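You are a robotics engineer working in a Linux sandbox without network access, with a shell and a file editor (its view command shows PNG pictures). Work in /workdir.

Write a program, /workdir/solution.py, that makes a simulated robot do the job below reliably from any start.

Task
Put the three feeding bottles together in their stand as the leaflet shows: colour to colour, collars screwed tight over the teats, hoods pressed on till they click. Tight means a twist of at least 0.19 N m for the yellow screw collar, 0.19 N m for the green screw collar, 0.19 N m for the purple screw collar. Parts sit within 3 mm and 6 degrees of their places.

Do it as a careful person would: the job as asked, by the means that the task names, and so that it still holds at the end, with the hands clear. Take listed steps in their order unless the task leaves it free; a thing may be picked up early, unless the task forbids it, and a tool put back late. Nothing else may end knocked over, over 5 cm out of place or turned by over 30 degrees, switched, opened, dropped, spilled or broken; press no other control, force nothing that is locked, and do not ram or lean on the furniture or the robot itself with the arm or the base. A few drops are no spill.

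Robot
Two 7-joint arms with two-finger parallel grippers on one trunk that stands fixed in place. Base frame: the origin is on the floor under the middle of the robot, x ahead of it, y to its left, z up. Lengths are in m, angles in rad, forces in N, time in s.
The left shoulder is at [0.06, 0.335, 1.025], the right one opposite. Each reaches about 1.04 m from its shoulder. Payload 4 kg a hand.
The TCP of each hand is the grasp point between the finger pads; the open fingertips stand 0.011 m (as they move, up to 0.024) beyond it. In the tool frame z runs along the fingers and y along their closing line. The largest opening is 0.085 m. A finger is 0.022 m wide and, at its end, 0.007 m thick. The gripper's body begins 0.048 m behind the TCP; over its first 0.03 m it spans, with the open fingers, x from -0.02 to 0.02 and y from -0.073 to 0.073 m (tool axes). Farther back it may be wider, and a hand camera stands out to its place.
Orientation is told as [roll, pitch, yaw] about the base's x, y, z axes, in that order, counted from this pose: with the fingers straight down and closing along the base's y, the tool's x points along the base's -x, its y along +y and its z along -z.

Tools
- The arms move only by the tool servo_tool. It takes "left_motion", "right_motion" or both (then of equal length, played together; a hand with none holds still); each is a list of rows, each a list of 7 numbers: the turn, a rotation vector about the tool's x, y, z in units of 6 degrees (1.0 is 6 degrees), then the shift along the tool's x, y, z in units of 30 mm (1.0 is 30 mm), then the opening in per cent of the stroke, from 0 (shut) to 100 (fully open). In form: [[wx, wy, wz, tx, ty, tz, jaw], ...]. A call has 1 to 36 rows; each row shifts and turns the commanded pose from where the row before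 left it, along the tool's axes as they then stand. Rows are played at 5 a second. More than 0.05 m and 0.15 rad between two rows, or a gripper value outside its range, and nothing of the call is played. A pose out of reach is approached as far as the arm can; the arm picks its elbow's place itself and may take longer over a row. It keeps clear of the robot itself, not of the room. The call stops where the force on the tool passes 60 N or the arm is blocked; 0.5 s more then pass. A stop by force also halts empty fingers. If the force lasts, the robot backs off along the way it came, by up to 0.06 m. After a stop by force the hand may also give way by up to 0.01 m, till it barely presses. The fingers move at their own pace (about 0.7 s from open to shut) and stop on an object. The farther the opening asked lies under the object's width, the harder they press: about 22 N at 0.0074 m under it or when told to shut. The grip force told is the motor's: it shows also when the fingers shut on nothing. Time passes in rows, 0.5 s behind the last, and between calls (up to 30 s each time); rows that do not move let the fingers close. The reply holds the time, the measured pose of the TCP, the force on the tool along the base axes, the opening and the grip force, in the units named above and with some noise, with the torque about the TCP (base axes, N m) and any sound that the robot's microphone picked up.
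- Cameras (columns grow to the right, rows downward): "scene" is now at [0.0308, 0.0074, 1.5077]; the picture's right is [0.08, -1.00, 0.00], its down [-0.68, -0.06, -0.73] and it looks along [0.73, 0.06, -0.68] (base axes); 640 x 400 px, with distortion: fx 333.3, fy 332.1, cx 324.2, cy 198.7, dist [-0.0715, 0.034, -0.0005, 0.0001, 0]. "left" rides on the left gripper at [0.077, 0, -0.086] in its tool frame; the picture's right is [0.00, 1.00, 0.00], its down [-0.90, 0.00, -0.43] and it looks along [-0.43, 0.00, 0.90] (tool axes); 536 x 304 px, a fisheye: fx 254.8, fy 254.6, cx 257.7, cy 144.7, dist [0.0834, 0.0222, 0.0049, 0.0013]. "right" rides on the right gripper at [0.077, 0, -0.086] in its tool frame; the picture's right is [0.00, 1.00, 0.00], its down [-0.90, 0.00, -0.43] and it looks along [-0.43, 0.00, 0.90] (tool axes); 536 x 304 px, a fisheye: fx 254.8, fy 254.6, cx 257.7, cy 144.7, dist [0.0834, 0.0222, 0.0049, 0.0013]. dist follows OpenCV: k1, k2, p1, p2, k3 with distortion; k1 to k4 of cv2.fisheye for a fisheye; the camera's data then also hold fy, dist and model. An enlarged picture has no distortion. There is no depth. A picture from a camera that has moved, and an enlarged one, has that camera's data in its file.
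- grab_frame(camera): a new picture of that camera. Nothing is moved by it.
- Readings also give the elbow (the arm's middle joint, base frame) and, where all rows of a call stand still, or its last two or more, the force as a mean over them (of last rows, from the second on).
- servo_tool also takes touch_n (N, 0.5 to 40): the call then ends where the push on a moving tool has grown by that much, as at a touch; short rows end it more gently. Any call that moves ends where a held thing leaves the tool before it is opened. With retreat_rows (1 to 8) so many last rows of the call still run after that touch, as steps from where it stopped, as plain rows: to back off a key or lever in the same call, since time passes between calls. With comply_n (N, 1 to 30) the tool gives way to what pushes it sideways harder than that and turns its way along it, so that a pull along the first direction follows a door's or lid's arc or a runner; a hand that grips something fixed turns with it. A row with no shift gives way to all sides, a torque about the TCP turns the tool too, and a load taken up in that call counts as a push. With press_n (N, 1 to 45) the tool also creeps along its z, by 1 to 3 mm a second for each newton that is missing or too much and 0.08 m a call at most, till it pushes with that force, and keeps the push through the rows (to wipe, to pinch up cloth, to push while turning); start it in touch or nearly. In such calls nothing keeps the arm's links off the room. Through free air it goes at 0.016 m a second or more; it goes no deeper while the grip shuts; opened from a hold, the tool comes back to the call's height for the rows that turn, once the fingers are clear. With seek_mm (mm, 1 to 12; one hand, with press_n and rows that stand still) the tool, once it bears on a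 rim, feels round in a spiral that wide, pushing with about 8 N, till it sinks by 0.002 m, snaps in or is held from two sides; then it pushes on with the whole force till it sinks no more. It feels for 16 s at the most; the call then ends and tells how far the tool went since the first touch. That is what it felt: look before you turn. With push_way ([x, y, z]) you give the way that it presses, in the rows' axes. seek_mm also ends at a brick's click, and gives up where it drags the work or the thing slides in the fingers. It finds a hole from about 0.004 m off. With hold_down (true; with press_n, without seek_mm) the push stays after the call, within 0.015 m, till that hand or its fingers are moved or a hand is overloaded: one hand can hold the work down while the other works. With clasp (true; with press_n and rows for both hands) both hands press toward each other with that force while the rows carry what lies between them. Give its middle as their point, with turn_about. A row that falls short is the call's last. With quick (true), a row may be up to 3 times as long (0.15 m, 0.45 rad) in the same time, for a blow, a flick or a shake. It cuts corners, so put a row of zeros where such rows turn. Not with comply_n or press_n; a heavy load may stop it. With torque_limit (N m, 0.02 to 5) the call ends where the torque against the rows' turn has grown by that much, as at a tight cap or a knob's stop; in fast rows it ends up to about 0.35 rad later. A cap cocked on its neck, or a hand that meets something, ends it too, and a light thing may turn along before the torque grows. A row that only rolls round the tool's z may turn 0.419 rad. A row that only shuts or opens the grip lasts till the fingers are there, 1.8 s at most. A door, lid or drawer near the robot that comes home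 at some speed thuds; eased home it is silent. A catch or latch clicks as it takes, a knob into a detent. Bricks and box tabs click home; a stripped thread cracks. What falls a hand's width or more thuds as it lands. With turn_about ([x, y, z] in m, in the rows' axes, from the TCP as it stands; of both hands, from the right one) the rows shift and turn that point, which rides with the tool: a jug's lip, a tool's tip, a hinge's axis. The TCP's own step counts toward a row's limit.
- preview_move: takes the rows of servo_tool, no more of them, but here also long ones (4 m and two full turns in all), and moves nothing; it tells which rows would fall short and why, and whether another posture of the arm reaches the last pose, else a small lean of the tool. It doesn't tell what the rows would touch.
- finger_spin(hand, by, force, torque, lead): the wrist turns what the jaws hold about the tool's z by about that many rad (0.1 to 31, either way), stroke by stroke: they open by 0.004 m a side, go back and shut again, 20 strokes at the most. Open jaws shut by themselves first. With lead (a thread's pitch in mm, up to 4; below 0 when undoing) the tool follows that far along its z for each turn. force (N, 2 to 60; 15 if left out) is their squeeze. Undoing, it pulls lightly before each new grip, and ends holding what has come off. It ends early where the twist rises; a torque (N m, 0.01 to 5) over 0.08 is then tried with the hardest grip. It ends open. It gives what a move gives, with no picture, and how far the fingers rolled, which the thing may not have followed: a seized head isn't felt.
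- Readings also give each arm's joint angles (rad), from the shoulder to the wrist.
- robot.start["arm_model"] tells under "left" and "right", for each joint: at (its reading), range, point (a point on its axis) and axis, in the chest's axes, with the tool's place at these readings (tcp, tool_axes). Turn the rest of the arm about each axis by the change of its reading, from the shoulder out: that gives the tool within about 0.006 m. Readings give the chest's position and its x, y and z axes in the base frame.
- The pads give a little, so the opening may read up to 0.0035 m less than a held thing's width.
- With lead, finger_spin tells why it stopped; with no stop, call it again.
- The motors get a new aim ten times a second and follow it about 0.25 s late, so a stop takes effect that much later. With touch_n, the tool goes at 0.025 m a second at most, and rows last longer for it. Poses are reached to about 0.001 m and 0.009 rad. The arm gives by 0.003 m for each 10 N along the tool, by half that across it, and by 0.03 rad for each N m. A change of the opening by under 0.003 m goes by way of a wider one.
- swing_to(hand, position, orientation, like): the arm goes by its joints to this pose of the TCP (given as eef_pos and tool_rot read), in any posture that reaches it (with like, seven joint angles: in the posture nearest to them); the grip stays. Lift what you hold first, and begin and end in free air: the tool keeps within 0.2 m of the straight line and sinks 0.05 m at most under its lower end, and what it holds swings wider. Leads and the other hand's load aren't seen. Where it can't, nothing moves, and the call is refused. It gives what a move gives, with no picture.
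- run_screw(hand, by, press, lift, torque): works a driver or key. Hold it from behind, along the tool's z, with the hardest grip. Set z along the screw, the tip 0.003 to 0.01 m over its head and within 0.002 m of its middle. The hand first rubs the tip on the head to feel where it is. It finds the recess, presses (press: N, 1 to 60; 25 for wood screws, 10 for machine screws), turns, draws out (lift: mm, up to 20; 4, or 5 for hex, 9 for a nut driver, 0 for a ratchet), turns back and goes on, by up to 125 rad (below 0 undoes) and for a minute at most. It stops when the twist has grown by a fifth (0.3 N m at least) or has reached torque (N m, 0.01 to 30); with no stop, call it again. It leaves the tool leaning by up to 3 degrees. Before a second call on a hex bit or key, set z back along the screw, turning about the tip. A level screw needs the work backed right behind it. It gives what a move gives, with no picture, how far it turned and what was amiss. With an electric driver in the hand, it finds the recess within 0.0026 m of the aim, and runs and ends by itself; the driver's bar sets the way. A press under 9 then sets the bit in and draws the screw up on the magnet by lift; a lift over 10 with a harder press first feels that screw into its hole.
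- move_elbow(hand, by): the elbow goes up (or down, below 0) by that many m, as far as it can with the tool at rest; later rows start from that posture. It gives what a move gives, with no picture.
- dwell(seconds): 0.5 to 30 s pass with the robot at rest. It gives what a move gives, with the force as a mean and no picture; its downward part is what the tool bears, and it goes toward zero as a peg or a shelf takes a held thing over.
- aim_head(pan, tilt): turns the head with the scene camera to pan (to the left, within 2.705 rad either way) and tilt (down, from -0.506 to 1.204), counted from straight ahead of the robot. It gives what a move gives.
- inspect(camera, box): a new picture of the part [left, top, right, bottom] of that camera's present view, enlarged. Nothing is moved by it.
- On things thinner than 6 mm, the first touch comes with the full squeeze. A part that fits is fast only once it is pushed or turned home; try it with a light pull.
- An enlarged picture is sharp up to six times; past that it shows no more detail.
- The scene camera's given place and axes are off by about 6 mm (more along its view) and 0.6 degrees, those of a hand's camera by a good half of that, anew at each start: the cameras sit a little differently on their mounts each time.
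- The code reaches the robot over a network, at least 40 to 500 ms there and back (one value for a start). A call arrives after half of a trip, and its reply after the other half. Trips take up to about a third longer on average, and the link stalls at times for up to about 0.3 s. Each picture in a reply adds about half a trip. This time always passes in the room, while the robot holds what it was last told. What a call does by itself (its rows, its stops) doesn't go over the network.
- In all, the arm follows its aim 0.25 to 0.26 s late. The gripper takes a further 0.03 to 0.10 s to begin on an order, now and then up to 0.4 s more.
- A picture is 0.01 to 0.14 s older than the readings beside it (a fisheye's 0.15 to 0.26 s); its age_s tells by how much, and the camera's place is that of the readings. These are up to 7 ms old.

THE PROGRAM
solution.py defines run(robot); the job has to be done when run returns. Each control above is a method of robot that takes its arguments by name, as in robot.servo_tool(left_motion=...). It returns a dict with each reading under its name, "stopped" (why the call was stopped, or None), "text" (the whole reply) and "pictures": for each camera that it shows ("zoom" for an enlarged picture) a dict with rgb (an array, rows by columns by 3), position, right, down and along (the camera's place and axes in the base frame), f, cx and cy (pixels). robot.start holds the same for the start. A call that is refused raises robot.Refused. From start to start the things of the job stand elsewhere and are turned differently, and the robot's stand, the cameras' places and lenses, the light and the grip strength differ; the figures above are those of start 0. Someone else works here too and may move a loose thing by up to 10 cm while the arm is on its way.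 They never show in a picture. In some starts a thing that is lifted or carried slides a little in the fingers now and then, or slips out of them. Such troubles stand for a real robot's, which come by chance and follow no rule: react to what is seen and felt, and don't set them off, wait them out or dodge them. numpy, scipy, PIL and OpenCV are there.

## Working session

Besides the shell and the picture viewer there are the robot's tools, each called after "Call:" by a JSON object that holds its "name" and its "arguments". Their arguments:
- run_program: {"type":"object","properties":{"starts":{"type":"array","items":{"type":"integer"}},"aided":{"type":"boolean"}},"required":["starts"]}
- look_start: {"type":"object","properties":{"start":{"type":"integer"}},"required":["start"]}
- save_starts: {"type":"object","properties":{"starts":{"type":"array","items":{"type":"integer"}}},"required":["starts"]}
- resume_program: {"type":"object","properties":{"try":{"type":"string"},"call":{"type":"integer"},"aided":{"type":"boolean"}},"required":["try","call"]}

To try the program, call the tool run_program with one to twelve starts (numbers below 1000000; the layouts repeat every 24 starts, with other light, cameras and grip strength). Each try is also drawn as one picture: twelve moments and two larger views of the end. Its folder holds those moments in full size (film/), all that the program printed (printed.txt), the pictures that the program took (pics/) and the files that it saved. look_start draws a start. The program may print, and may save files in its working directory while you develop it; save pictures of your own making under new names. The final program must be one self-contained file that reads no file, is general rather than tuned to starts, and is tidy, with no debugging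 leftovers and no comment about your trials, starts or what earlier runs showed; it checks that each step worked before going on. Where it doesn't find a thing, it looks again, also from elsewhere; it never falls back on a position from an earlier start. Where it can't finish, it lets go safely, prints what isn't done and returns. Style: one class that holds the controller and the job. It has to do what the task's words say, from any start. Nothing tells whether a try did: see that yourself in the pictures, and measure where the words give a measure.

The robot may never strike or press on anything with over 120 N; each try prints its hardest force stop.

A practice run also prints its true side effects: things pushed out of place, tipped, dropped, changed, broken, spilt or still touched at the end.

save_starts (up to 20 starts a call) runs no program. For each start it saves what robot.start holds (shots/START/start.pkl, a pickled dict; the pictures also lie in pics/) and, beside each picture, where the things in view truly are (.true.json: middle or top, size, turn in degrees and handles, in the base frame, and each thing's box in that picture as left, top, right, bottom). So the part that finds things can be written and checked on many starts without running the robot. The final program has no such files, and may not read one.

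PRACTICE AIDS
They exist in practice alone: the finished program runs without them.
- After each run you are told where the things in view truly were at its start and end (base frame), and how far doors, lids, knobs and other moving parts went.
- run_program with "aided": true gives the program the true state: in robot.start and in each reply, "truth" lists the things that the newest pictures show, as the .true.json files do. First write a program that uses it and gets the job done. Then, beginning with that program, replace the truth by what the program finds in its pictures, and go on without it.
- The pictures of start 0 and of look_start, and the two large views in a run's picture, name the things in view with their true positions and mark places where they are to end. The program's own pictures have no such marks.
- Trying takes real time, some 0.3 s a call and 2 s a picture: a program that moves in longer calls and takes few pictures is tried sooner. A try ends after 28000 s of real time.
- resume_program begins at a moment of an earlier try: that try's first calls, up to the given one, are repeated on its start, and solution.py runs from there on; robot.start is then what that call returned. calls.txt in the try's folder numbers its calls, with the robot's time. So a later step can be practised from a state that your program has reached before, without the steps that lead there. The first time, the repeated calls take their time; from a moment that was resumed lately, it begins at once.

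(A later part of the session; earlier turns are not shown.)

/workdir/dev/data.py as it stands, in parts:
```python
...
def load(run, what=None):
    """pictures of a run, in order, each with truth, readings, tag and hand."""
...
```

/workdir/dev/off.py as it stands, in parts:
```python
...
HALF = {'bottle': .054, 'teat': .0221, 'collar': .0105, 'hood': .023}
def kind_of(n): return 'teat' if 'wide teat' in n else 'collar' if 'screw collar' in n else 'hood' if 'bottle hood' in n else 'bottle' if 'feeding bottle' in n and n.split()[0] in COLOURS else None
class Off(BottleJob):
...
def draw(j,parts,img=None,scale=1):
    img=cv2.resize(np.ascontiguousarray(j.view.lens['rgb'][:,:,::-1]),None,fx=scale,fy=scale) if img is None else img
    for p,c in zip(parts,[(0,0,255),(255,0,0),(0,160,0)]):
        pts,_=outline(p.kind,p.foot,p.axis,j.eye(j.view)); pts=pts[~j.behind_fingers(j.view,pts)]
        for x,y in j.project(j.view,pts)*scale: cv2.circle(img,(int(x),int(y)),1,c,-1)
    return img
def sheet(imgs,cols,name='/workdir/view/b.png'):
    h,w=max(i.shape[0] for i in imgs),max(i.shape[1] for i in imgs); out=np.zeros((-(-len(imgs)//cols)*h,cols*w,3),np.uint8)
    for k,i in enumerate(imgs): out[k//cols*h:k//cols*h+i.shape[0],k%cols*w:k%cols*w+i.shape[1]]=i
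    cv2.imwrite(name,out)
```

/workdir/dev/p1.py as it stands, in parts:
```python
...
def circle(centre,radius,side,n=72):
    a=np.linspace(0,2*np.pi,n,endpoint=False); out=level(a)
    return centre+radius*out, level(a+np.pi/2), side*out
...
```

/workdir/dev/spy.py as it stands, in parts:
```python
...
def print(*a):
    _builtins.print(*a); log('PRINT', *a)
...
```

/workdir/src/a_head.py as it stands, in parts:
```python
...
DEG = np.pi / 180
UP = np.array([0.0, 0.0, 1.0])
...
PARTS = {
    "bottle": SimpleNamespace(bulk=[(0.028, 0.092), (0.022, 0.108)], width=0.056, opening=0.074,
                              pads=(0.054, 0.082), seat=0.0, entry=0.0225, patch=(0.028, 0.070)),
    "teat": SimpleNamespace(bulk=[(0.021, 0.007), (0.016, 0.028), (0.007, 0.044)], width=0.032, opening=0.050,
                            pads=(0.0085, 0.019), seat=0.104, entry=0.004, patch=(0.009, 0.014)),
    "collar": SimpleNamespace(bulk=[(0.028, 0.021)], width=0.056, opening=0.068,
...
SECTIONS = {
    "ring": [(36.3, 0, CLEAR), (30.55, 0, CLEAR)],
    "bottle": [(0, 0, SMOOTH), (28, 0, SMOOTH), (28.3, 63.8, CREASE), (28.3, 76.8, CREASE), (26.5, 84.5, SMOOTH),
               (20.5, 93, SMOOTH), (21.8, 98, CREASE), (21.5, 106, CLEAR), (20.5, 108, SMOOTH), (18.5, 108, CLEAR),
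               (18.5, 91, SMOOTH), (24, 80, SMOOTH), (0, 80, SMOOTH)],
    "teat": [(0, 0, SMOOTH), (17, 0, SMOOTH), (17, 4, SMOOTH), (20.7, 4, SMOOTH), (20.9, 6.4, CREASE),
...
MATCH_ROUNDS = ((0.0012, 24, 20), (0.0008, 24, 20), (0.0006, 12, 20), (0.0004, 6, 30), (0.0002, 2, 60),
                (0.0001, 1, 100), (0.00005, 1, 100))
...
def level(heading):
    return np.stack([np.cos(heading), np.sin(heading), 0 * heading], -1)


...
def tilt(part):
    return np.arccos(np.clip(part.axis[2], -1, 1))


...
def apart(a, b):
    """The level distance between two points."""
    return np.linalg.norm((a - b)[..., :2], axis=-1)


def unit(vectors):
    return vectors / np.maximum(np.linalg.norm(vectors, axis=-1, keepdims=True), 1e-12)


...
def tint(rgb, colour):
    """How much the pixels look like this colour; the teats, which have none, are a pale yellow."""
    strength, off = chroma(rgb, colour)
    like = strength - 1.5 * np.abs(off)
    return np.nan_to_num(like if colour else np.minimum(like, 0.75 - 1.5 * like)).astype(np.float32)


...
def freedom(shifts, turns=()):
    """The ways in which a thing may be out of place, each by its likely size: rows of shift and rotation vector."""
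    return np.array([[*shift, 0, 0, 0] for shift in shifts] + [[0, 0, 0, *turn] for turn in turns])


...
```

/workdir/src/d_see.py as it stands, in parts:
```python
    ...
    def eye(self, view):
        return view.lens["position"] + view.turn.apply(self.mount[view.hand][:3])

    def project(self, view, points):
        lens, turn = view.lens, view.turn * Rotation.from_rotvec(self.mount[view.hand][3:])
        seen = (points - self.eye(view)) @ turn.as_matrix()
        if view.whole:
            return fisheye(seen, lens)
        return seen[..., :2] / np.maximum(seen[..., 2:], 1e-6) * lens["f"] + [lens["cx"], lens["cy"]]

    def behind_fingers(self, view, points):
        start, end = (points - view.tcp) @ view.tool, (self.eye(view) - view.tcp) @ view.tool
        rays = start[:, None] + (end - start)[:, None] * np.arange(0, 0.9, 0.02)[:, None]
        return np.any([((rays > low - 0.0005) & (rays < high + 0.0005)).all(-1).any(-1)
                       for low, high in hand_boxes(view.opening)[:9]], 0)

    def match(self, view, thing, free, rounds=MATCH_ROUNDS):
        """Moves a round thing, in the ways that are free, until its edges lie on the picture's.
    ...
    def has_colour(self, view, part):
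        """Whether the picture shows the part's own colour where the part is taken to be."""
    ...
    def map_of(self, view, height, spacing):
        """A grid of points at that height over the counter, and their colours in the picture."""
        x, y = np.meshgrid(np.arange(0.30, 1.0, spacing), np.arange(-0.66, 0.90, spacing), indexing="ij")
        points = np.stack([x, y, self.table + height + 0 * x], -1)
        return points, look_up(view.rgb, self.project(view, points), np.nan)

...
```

```bash
cd /workdir; cat dev/data.py; cat > /tmp/w1.py <<'EOF'
exec(open('/workdir/dev/off.py').read())
import pickle
runs=[os.path.basename(p) for p in sorted(glob.glob('/workdir/runs/02[45]_*'))]
Z=[];W=[]
for r in runs:
    for d in load(r,['DROPPED','AFTER']):
        d['run']=r
        fallen=[t for t in d['truth'] if kind_of(t['name']) and t.get('tilt',0)>12]
        if d['tag']['what']=='DROPPED':
            j=Off(d); c=np.array(d['rgb'].shape[1::-1])/2
            t=min([t for t in d['truth'] if kind_of(t['name'])],key=lambda t:np.linalg.norm(j.project(j.view,np.array(t['centre']))-c))
            d['true']=t; Z.append(d)
        else: d['fallen']=fallen; W.append(d)
pickle.dump((Z,W),open('/tmp/fallen.pkl','wb'))
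F=[d for d in Z if d['true']['tilt']>12]
print(len(Z),len(F),len(W),sum(len(d['fallen']) for d in W)); print(F[0]['true'])
out=[]
for k,d in enumerate(F):
    im=cv2.resize(np.ascontiguousarray(d['rgb'][:,:,::-1]),(260,260)); cv2.putText(im,f"{k} {d['true']['name'][:14]} {d['true']['tilt']} z{d['true']['centre'][2]:.3f}",(2,14),0,.42,(0,0,255),1); out.append(im)
sheet(out,6)
EOF
python3 /tmp/w1.py
```

```text
import glob, json, os, re, numpy as np, cv2
from scipy.spatial.transform import Rotation
np.set_printoptions(precision=4, suppress=True, linewidth=200)
RUNS=[f'018_start{s}' for s in (0,1,8,19)]+[f'019_start{s}' for s in (2,3,4,6,7,10,11,13,18,21,22,23)]
def load(run, what=None):
    """pictures of a run, in order, each with truth, readings, tag and hand."""
    files=[f for f in sorted(glob.glob(f'/workdir/runs/{run}/pics/*.png'),key=lambda f:int(os.path.basename(f).split('_')[0])) if not os.path.basename(f).startswith('000')]
    A=[json.loads(l) for l in open(f'/workdir/runs/{run}/truth.jsonl')]
    tags={-t['n']:t['tag'] for t in A if 'tag' in t}
    ns={int(m) for m in re.findall(r'#(\d+) (?:grab_frame|inspect) \{',open(f'/workdir/runs/{run}/log.txt').read())}
    T=[t for t in A if t['n'] in ns and 'tag' not in t]
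    assert len(T)==len(files),(run,len(T),len(files))
    out=[]
    for f,t in zip(files,T):
        tag=tags.get(t['n'],{})
        if what and tag.get('what') not in what: continue
        d=json.load(open(f[:-3]+'json')); d['file']=f; d['rgb']=cv2.imread(f)[:,:,::-1].copy(); d['truth']=t['truth']; d['read']=t['read']; d['n']=t['n']; d['tag']=tag; d['run']=run
        d['hand']=min(('left','right'),key=lambda h:abs(np.linalg.norm(np.array(t['read'][h+'_eef_pos'])-d['position'])-0.1154))
        out.append(d)
    return out
57 18 77 126
{'name': 'green feeding bottle', 'centre': [0.731, 0.247, 0.937], 'size': [0.056, 0.056, 0.108], 'yaw': -36.0, 'tilt': 85, 'foot_top_z': [0.894, 0.979]}
```

View /workdir/view/b.png

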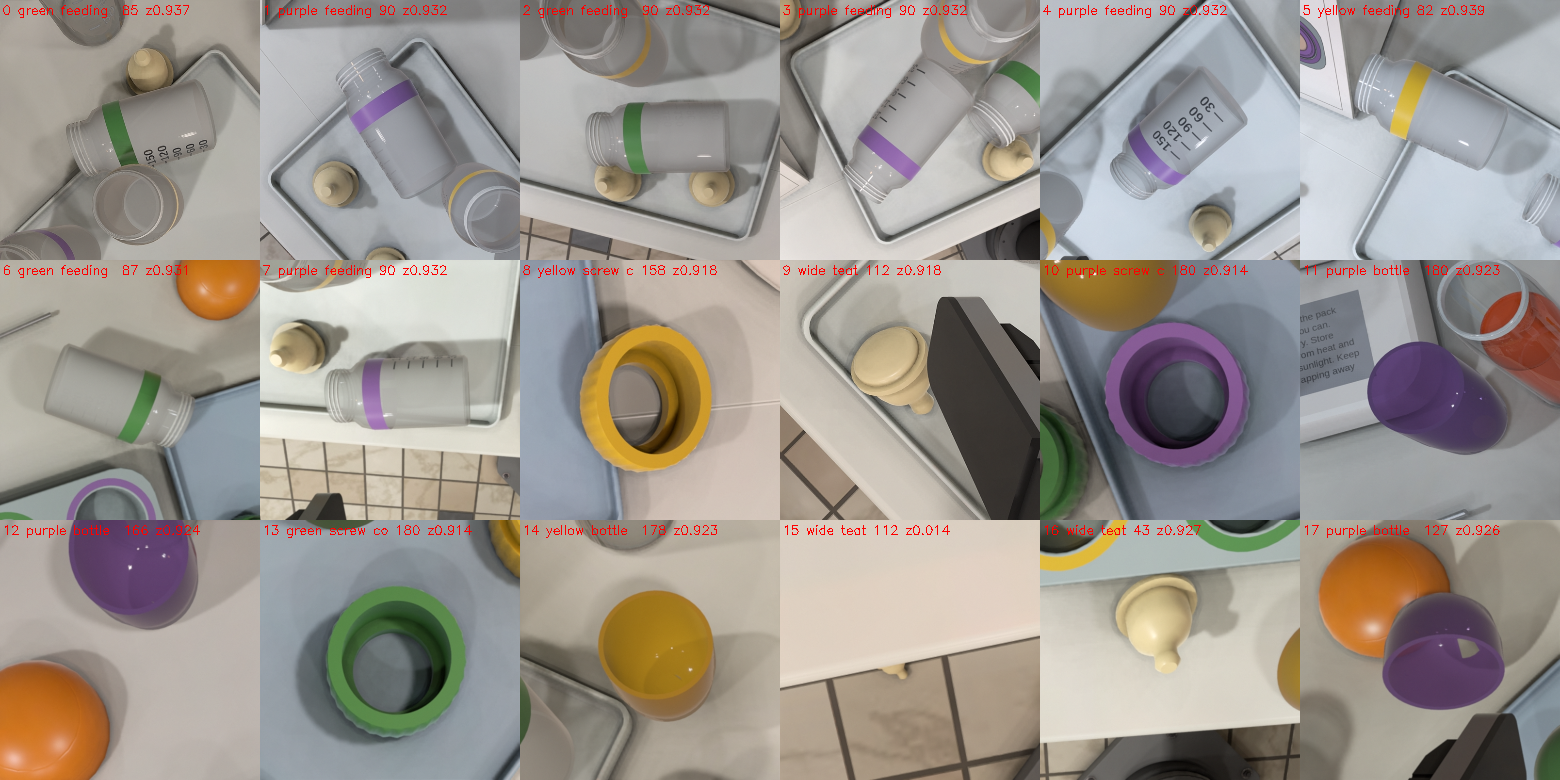

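```bash
cd /workdir; cat > /tmp/w2.py <<'EOF'
exec(open('/workdir/dev/off.py').read())
import pickle
out=[]; W=[]
for r,n0 in (('026_start30',184),('026_start36',200)):
    D=load(r); tag=[d['tag'] for d in D if d['tag']][-1]; k=0
    for d in D:
        if d['n']<=n0: continue
        f=[t for t in d['truth'] if kind_of(t['name']) and t.get('tilt',0)>12]
        if f and 'dist' in d:
            d['tag']=tag; d['fallen']=f; W.append(d)
            j=Off(d,tag); px=j.project(j.view,np.array(f[0]['centre'])); im=np.ascontiguousarray(d['rgb'][:,:,::-1]); cv2.circle(im,tuple(int(x) for x in px),26,(0,0,255),1)
            if k<3: out.append(im); print(r,d['n'],f[0])
            k+=1
pickle.dump(W,open('/tmp/fallen2.pkl','wb')); print(len(W))
sheet(out,3)
EOF
python3 /tmp/w2.py; for r in 019_start13 019_start7; do grep -B2 -A1 "left the tool\|slipped" runs/$r/log.txt | cut -c1-200 | head -5; done
```

```text
026_start30 187 {'name': 'wide teat', 'centre': [0.714, 0.469, 0.914], 'size': [0.042, 0.042, 0.044], 'yaw': -67.0, 'tilt': 112, 'foot_top_z': [0.878, 0.949]}
026_start30 190 {'name': 'wide teat', 'centre': [0.714, 0.469, 0.914], 'size': [0.042, 0.042, 0.044], 'yaw': -67.0, 'tilt': 112, 'foot_top_z': [0.878, 0.949]}
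026_start30 194 {'name': 'wide teat', 'centre': [0.714, 0.469, 0.914], 'size': [0.042, 0.042, 0.044], 'yaw': -67.0, 'tilt': 112, 'foot_top_z': [0.878, 0.949]}
026_start36 203 {'name': 'wide teat', 'centre': [0.583, 0.355, 0.918], 'size': [0.042, 0.042, 0.044], 'yaw': -145.0, 'tilt': 112, 'foot_top_z': [0.886, 0.949]}
026_start36 206 {'name': 'wide teat', 'centre': [0.583, 0.355, 0.918], 'size': [0.042, 0.042, 0.044], 'yaw': -145.0, 'tilt': 112, 'foot_top_z': [0.886, 0.949]}
026_start36 209 {'name': 'wide teat', 'centre': [0.583, 0.355, 0.918], 'size': [0.042, 0.042, 0.044], 'yaw': -145.0, 'tilt': 112, 'foot_top_z': [0.886, 0.949]}
108
GRIP bottle [ 0.  -0.4 -0. ] tilt 0 expected 0.0 
#99 [170.3|160] servo l n=3 [0.6439, 0.5062, 0.9994] h16.1 l12.4 r0.2 F [-0.4, 0.6, 0.1] T [0.0, 0.0, 0.03] o 0.0556 g 34.7 q [-0.4, 0.61, -0.18, 1.19, 0.12, 1.13, -0.06]   
#100 [172.5|161] servo l n=6 [0.6449, 0.5043, 1.1207] h16.1 l12.3 r-0.2 F [-0.4, 0.2, -0.6] T [-0.02, 0.01, -0.01] o 0.0002 g 26.8 q [-0.36, 0.6, -0.17, 0.82, 0.11, 1.52, -0.04]  stopped in row 6 (lef
PRINT ine 611, in fit
--
GRIP hood [ 0.  -0.1  0. ] tilt 0 expected 0.0 
#503 [953.7|990] servo r n=3 [0.6347, -0.2953, 0.9535] h-26.2 l30.0 r-0.1 F [-0.1, 0.1, -0.1] T [0.01, -0.01, -0.01] o 0.0556 g 38.5 q [0.48, 0.48, 0.36, 1.72, 0.27, 0.56, -0.85]   
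#504 [956.1|991] servo r n=9 [0.6334, -0.2934, 1.0772] h-26.2 l30.2 r-0.2 F [0.1, -0.1, 1.4] T [0.0, -0.01, 0.0] o 0.0001 g 23.3 q [0.47, 0.34, 0.33, 1.49, 0.24, 0.91, -0.74]  stopped in row 9 (right 
PRINT e 611, in fit
--
```

View /workdir/view/b.png

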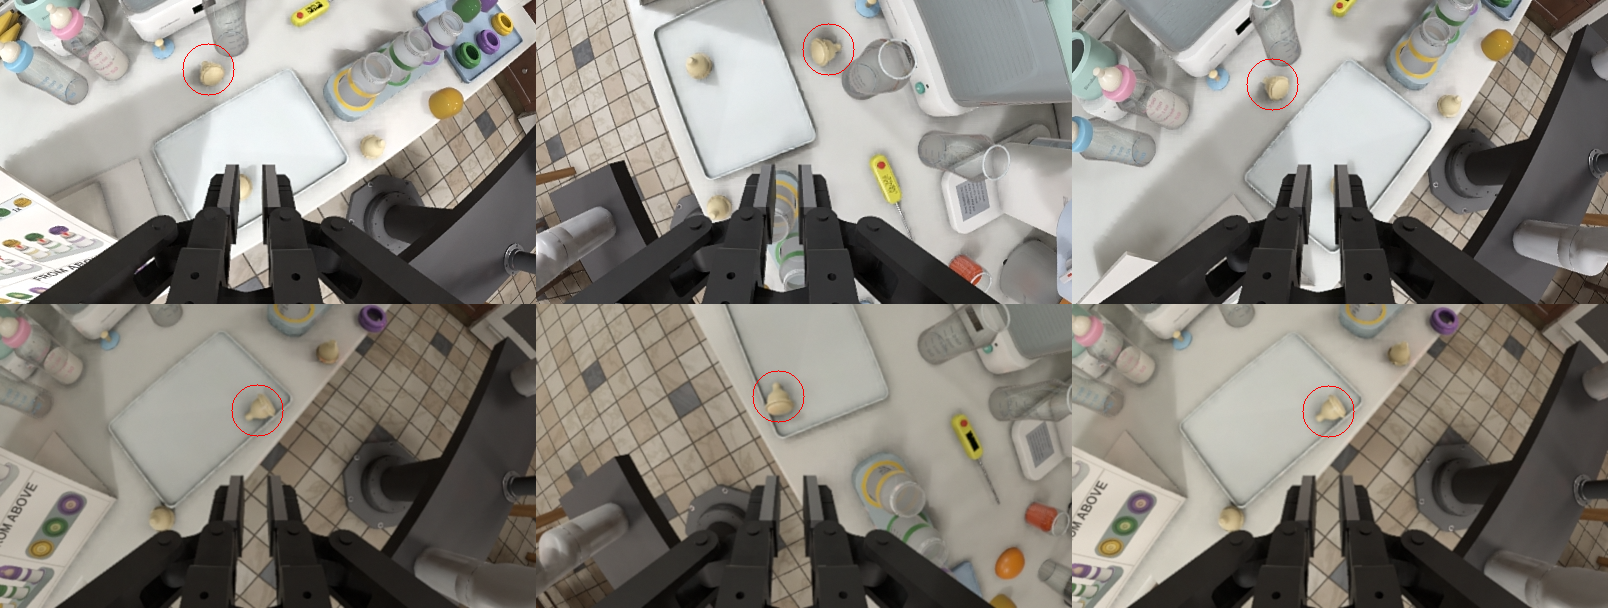

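```bash
cd /workdir; cat > /tmp/w3.py <<'EOF'
exec(open('/workdir/dev/off.py').read())
import pickle
Z,W=pickle.load(open('/tmp/fallen.pkl','rb'))
F=[d for d in Z if d['true']['tilt']>12 and d['true']['centre'][2]>.8]
for r,n0 in (('026_start30',184),('026_start36',200)):
    D=load(r); tag=[d['tag'] for d in D if d['tag']][-1]; k=0
    for d in D:
        f=[t for t in d['truth'] if kind_of(t['name']) and t.get('tilt',0)>12]
        if d['n']>n0 and f and 'dist' not in d:
            d['tag']=tag; j=Off(d); px=j.project(j.view,np.array(f[0]['centre'])); c=np.array(d['rgb'].shape[1::-1])/2
            if np.linalg.norm(px-c)<100 and k<6: d['true']=f[0]; F.append(d); k+=1
pickle.dump(F,open('/tmp/fallenz.pkl','wb')); print(len(F))
EOF
python3 /tmp/w3.py
cat > /tmp/w4.py <<'EOF'
import os; os.environ['OMP_NUM_THREADS']='1'; os.environ['OPENBLAS_NUM_THREADS']='1'
exec(open('/workdir/dev/off.py').read())
cv2.setNumThreads(1)
import pickle,time
F=pickle.load(open('/tmp/fallenz.pkl','rb'))
def depth(kind,axis):
    r,h=np.array(SECTIONS[kind])[:,:2].T/1000
    return np.max(r*np.hypot(*axis[:2])-h*axis[2])
def attitudes(kind):
    tilts=(90,) if kind=='bottle' else (30,60,88,115,145,180)
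    return [np.cos(t)*UP+np.sin(t)*level(a) for t in np.array(tilts)*DEG for a in np.linspace(0,2*np.pi,max(int((24 if kind=='bottle' else 12.5)*np.sin(t)),1),endpoint=False)]
def fallen(j,view,kind,colour,spot):
    sight=unit(spot-j.eye(view)); side=unit(np.cross(sight,[1,0,0])); G=[]
    def free(axis,s,t):
        u=unit(np.cross(axis,[.6,.8,.01])); return freedom([s*side,s*np.cross(side,sight),0.006*sight],[t*u,t*np.cross(axis,u)])
    for axis in attitudes(kind):
        foot=spot-axis*PARTS[kind].patch[1]; foot=foot+sight*(j.table+.002+depth(kind,axis)-foot[2])/sight[2]
        G.append(j.match(view,SimpleNamespace(kind=kind,colour=colour,foot=foot,axis=axis,level=False,rims=[]),free(axis,.006,(5 if kind=='bottle' else 9)*DEG),((0.002,6,20),(0.0012,3,20),(0.0008,1,40))))
    G.sort(key=lambda g:-g.score)
    B=[j.match(view,g,free(g.axis,.002,5*DEG),MATCH_ROUNDS[1:]) for g in G[:5]]
    return G,B
rng=np.random.default_rng(0); out=[]
for k,d in enumerate(F):
    if k%2!=int(sys.argv[1]): continue
    j=Off(d); t=d['true']; kind=kind_of(t['name']); colour=None if kind=='teat' else t['name'].split()[0]
    spot=np.array(t['centre'])+np.r_[rng.normal(0,.003,2),0]
    if kind=='bottle':
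        P,rgb=j.map_of(j.view,.04,.002); like=np.clip(tint(rgb,colour)/.3,0,1)*(apart(P,spot)<.05); like=cv2.GaussianBlur(np.float32(like),(0,0),6); spot=P[np.unravel_index(like.argmax(),like.shape)]
    t0=time.time(); G,B=fallen(j,j.view,kind,colour,spot); b=max(B,key=lambda b:b.score)
    print(k,kind,t['tilt'],'->',round(tilt(b)/DEG),'err',((b.foot+b.axis*HALF[kind]-t['centre'])*1e3).round(1),'coarse',np.round([g.score for g in G[:6]],2),'fine',[(round(float(x.score),2),round(tilt(x)/DEG)) for x in B],j.has_colour(j.view,b),'%.1fs'%(time.time()-t0))
    im=cv2.resize(draw(j,[b]),(300,300)); cv2.putText(im,str(k),(2,14),0,.5,(0,0,255),1); cv2.imwrite(f'/tmp/o_{k:02d}.png',im)
EOF
rm -f /tmp/o_*; python3 /tmp/w4.py 0 > /tmp/a0 & python3 /tmp/w4.py 1 > /tmp/a1; wait; sort -n /tmp/a0 /tmp/a1; cat > /tmp/sh.py <<'EOF'
exec(open('/workdir/dev/off.py').read())
sheet([cv2.imread(f) for f in sorted(glob.glob('/tmp/o_*.png'))],int(sys.argv[1]))
EOF
python3 /tmp/sh.py 6
```

```text
29
0 bottle 85 -> 84 err [-0.3  0.1 -2.6] coarse [0.17 0.16 0.16 0.16 0.07 0.06] fine [(0.32, 84), (0.32, 84), (0.32, 84), (0.32, 84), (0.19, 99)] True 7.0s
1 bottle 90 -> 89 err [ 0.3  0.8 -0.6] coarse [0.18 0.18 0.18 0.18 0.1  0.07] fine [(0.36, 89), (0.36, 89), (0.36, 89), (0.36, 89), (0.23, 80)] True 6.9s
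2 bottle 90 -> 90 err [-0.4  0.4 -1.1] coarse [0.18 0.18 0.17 0.15 0.09 0.09] fine [(0.38, 91), (0.38, 90), (0.38, 91), (0.38, 90), (0.2, 71)] True 7.6s
3 bottle 90 -> 90 err [-0.7  0.2 -2.4] coarse [0.19 0.18 0.17 0.11 0.1  0.09] fine [(0.37, 90), (0.37, 90), (0.37, 90), (0.25, 85), (0.25, 85)] True 7.4s
4 bottle 90 -> 90 err [-0.2  0.6  0.6] coarse [0.21 0.2  0.19 0.19 0.11 0.1 ] fine [(0.44, 90), (0.44, 90), (0.44, 90), (0.44, 90), (0.21, 86)] True 6.0s
5 bottle 82 -> 82 err [-0.3  1.1  0.1] coarse [0.22 0.21 0.2  0.13 0.09 0.08] fine [(0.41, 82), (0.41, 82), (0.41, 82), (0.41, 82), (0.18, 98)] True 5.8s
6 bottle 87 -> 86 err [-0.5 -1.2 -1.9] coarse [0.21 0.21 0.2  0.1  0.08 0.08] fine [(0.36, 86), (0.36, 86), (0.36, 86), (0.36, 86), (0.17, 93)] True 7.7s
7 bottle 90 -> 91 err [-0.8 -0.1 -1. ] coarse [0.19 0.18 0.16 0.1  0.09 0.08] fine [(0.38, 91), (0.38, 91), (0.38, 91), (0.21, 112), (0.2, 114)] True 7.0s
8 collar 158 -> 159 err [-0.  -0.2 -1.8] coarse [0.24 0.24 0.24 0.23 0.2  0.17] fine [(0.6, 159), (0.59, 159), (0.6, 159), (0.6, 159), (0.6, 159)] True 7.6s
9 teat 112 -> 113 err [ 0.2 -0.4 -0.3] coarse [0.18 0.18 0.17 0.17 0.17 0.16] fine [(0.46, 113), (0.45, 113), (0.45, 113), (0.45, 113), (0.45, 113)] True 5.5s
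10 collar 180 -> 180 err [ 0.1  0.8 -0.9] coarse [0.2  0.18 0.18 0.18 0.17 0.17] fine [(0.49, 180), (0.49, 180), (0.49, 180), (0.48, 180), (0.48, 180)] True 8.2s
11 hood 180 -> 180 err [ 1.8  1.  -2.4] coarse [0.29 0.28 0.28 0.22 0.22 0.21] fine [(0.59, 180), (0.59, 180), (0.59, 180), (0.38, 101), (0.37, 99)] True 5.0s
12 hood 166 -> 166 err [ 1.7  1.  -1.3] coarse [0.2  0.2  0.18 0.17 0.17 0.16] fine [(0.57, 166), (0.56, 166), (0.56, 166), (0.57, 166), (0.57, 166)] True 6.9s
13 collar 180 -> 180 err [ 0.1 -0.5 -1.8] coarse [0.21 0.21 0.21 0.21 0.2  0.2 ] fine [(0.56, 180), (0.57, 180), (0.56, 180), (0.56, 180), (0.56, 180)] True 8.1s
14 hood 178 -> 178 err [ 0.3  0.6 -1.1] coarse [0.27 0.27 0.26 0.23 0.23 0.23] fine [(0.7, 178), (0.7, 178), (0.7, 178), (0.43, 147), (0.45, 147)] True 6.9s
15 teat 43 -> 42 err [-0.3 -0.3  0.1] coarse [0.19 0.19 0.19 0.14 0.14 0.14] fine [(0.44, 42), (0.43, 42), (0.43, 42), (0.25, 130), (0.26, 163)] True 9.1s
16 hood 127 -> 127 err [ 0.3 -0.5 -1.4] coarse [0.25 0.25 0.24 0.2  0.2  0.2 ] fine [(0.67, 127), (0.67, 127), (0.67, 127), (0.34, 45), (0.39, 49)] True 8.0s
17 teat 112 -> 113 err [ 0.1 -0.  -0.7] coarse [0.19 0.18 0.17 0.17 0.16 0.16] fine [(0.56, 113), (0.56, 113), (0.56, 112), (0.29, 99), (0.56, 112)] True 8.6s
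18 teat 112 -> 113 err [ 0.2 -0.3 -1.3] coarse [0.19 0.18 0.17 0.17 0.16 0.16] fine [(0.5, 112), (0.52, 113), (0.52, 113), (0.52, 113), (0.52, 113)] True 8.9s
19 teat 112 -> 112 err [ 0.4 -0.2 -1.1] coarse [0.18 0.17 0.16 0.16 0.16 0.16] fine [(0.52, 112), (0.52, 112), (0.52, 113), (0.37, 107), (0.33, 101)] True 9.7s
20 teat 112 -> 113 err [ 0.3  0.1 -0.5] coarse [0.19 0.19 0.19 0.19 0.16 0.14] fine [(0.5, 113), (0.49, 113), (0.5, 113), (0.49, 113), (0.49, 113)] True 9.5s
21 teat 112 -> 113 err [-0.3  0.3 -0.2] coarse [0.17 0.17 0.16 0.16 0.16 0.15] fine [(0.48, 113), (0.48, 113), (0.48, 113), (0.48, 113), (0.48, 113)] True 9.2s
22 teat 112 -> 113 err [ 0.1 -0.2 -1. ] coarse [0.18 0.18 0.18 0.17 0.16 0.15] fine [(0.54, 113), (0.54, 113), (0.54, 113), (0.54, 113), (0.54, 113)] True 9.1s
23 teat 112 -> 107 err [-0.6  0.2  2. ] coarse [0.14 0.13 0.13 0.12 0.11 0.1 ] fine [(0.38, 107), (0.38, 107), (0.38, 107), (0.32, 86), (0.32, 86)] True 9.8s
24 teat 112 -> 113 err [-0.1  0.1 -4. ] coarse [0.17 0.17 0.17 0.16 0.16 0.16] fine [(0.47, 113), (0.47, 113), (0.47, 113), (0.47, 113), (0.47, 112)] True 7.1s
25 teat 112 -> 107 err [-0.5 -0.   2. ] coarse [0.14 0.14 0.12 0.12 0.12 0.1 ] fine [(0.39, 107), (0.39, 107), (0.31, 85), (0.31, 86), (0.39, 107)] True 7.8s
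26 teat 112 -> 112 err [ 1.2 -0.2 -4.9] coarse [0.19 0.19 0.19 0.17 0.16 0.13] fine [(0.49, 112), (0.49, 112), (0.49, 112), (0.49, 112), (0.49, 112)] True 6.8s
27 teat 112 -> 113 err [ 0.1 -1.3 -4.7] coarse [0.14 0.13 0.12 0.12 0.11 0.11] fine [(0.47, 113), (0.47, 113), (0.47, 113), (0.47, 113), (0.16, 140)] True 6.7s
28 teat 112 -> 112 err [ 0.1  0.6 -1.9] coarse [0.19 0.19 0.19 0.18 0.18 0.17] fine [(0.45, 112), (0.44, 112), (0.44, 112), (0.45, 112), (0.45, 112)] True 7.2s
```

View /workdir/view/b.png

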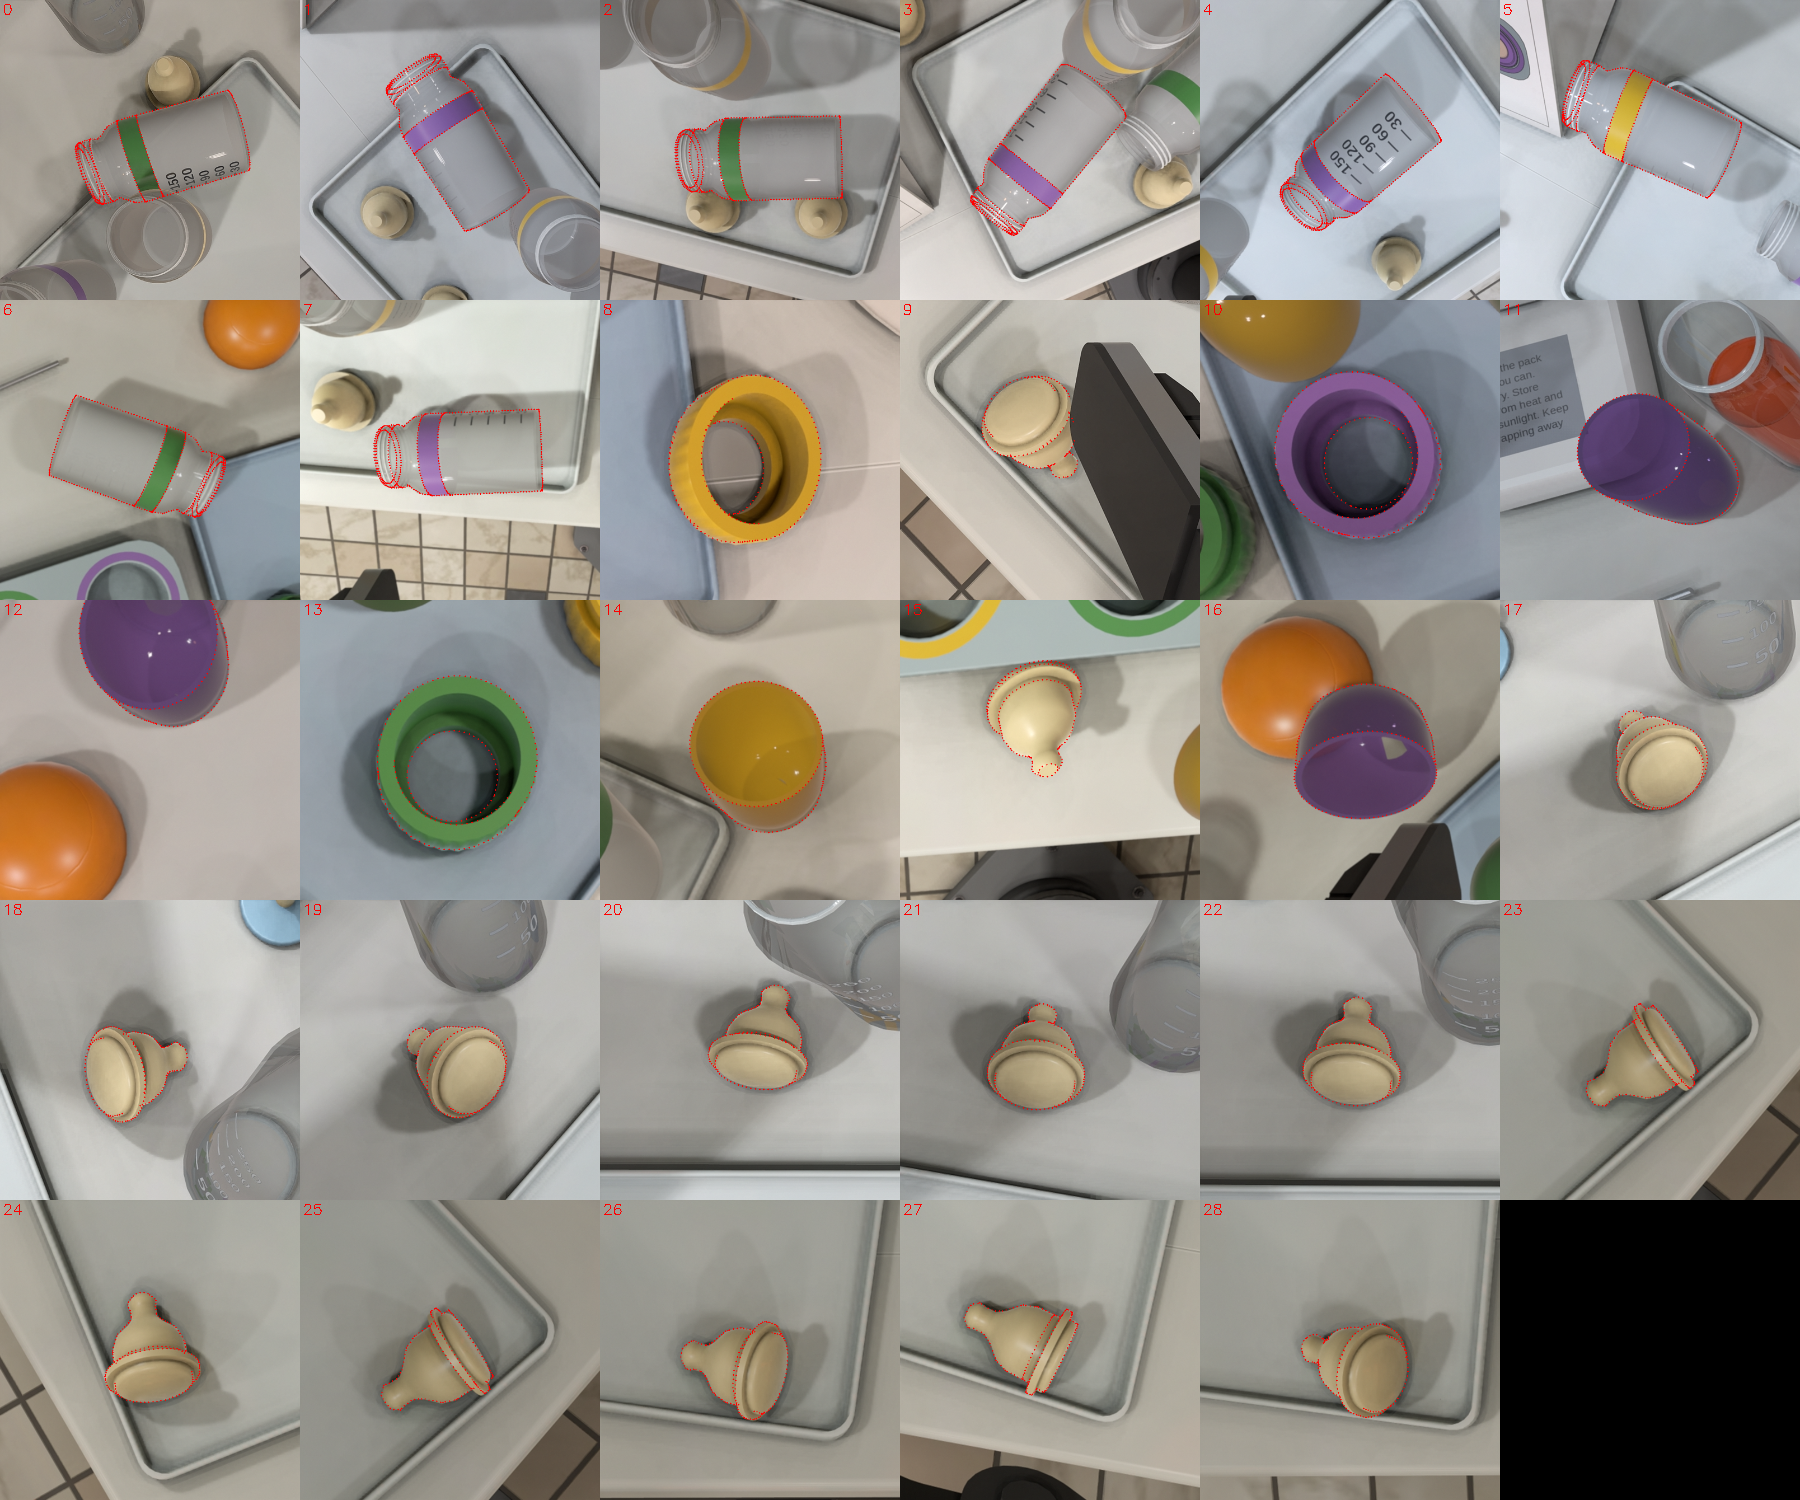

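```bash
cd /workdir; cat > /tmp/w5.py <<'EOF'
import os; os.environ['OMP_NUM_THREADS']='1'; os.environ['OPENBLAS_NUM_THREADS']='1'
exec(open('/workdir/dev/off.py').read())
import pickle,time,collections
Z,W=pickle.load(open('/tmp/fallen.pkl','rb')); W+=pickle.load(open('/tmp/fallen2.pkl','rb'))[::6]
def blobs(self,view,kind,colour):
    spacing=.003; points,rgb=self.map_of(view,0.04 if kind=='bottle' else 0.02,spacing)
    full={"bottle": 0.25, "teat": 0.2}.get(kind, 0.3)
    like=np.clip(tint(rgb,colour)/full,0,1)
    radii=np.hypot(*np.mgrid[-15:16,-15:16])*spacing-PARTS[kind].bulk[0][0]
    inside,outside=radii<0.001,(radii>0.005)&(radii<0.014)
    merit=cv2.GaussianBlur(cv2.filter2D(like,-1,inside/inside.sum()-outside/outside.sum()),(0,0),1.5)
    peaks=(merit==cv2.dilate(merit,np.ones((15,15))))&(merit>(.12 if kind=='bottle' else .25))
    o=np.argsort(-merit[peaks]); return points[peaks][o],merit[peaks][o]
R=collections.defaultdict(list); FP=collections.defaultdict(list)
for d in W:
    j=Off(d); eye=j.eye(j.view)
    for t in d['fallen']:
        c=np.array(t['centre']); kind=kind_of(t['name']); colour=None if kind=='teat' else t['name'].split()[0]
        if c[2]<.8 or apart(c,eye)>.3: continue
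        px=j.project(j.view,c)
        if not (15<px[0]<520 and 15<px[1]<290) or j.behind_fingers(j.view,c[None])[0]: continue
        P,m=blobs(j,j.view,kind,colour); ok=apart(P,eye)<.3; P,m=P[ok],m[ok]
        s=unit(P-eye); off=np.linalg.norm(np.cross(c-eye,s),axis=1)
        if len(P) and off.min()<.025: R[kind].append((round(off.min()*1e3),round(float(m[off.argmin()]),2),int(off.argmin())))
        else: R[kind].append(('miss',d['run'][4:],d['n'],colour))
        for p,mm,ss in zip(P,m,s):
            n=min(d['truth'],key=lambda t:np.linalg.norm(np.cross(np.array(t['centre'])-eye,ss))); dist=np.linalg.norm(np.cross(np.array(n['centre'])-eye,ss))
            FP[kind,colour].append(n['name'] if dist<.04 else 'other')
        FP[kind,colour].append('VIEW')
for k,v in R.items(): print(k,v)
for k,v in FP.items(): print(k,dict(collections.Counter(v)))
EOF
python3 /tmp/w5.py
```

```text
bottle [('miss', 'start1', 103, 'green'), (18, 0.2, 1), ('miss', 'start10', 109, 'purple'), (21, 0.26, 0), (16, 0.27, 0), (22, 0.27, 1), (19, 0.27, 0), (21, 0.28, 0), (12, 0.21, 0), (16, 0.27, 0), (8, 0.27, 1), (25, 0.24, 1), (24, 0.25, 1), (19, 0.32, 1), (16, 0.26, 0), (14, 0.31, 1), (9, 0.27, 0), (13, 0.25, 2), (20, 0.28, 2), (23, 0.22, 1), (20, 0.27, 0), (11, 0.27, 0), (10, 0.25, 2), (5, 0.23, 2)]
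collar [(2, 0.58, 0), (2, 0.58, 0), (1, 0.81, 0), (4, 0.5, 1), (3, 0.66, 2), (4, 0.51, 1), (2, 0.46, 1), (3, 0.46, 1), (4, 0.47, 1), (5, 0.53, 1)]
teat [(6, 0.59, 1), (6, 0.59, 2), (7, 0.66, 0), (9, 0.63, 1), (12, 0.59, 0), (6, 0.73, 0), (7, 0.7, 0), (7, 0.57, 2), (7, 0.6, 2), (7, 0.67, 0)]
hood [(9, 0.78, 0), (8, 0.79, 0), (7, 0.75, 0), (7, 0.75, 0), (6, 0.74, 0)]
('bottle', 'green') {'green screw collar': 7, 'VIEW': 10, 'other': 3, 'green feeding bottle': 9, 'green bottle hood': 4}
('bottle', 'purple') {'purple feeding bottle': 12, 'VIEW': 12, 'other': 12, 'purple screw collar': 2}
('bottle', 'yellow') {'other': 4, 'yellow feeding bottle': 2, 'wide teat': 3, 'VIEW': 2}
('collar', 'purple') {'purple screw collar': 4, 'VIEW': 4, 'purple bottle hood': 2}
('teat', None) {'wide teat': 20, 'VIEW': 10, 'other': 5, 'yellow feeding bottle': 2}
('collar', 'yellow') {'yellow screw collar': 2, 'yellow bottle hood': 2, 'VIEW': 2, 'squeezed orange peel': 1, 'orange half': 1, 'other': 1}
('hood', 'purple') {'purple bottle hood': 4, 'purple screw collar': 4, 'VIEW': 4}
('collar', 'green') {'green bottle hood': 4, 'green screw collar': 4, 'VIEW': 4}
('hood', 'yellow') {'yellow bottle hood': 1, 'other': 2, 'wide teat': 2, 'VIEW': 1}
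```

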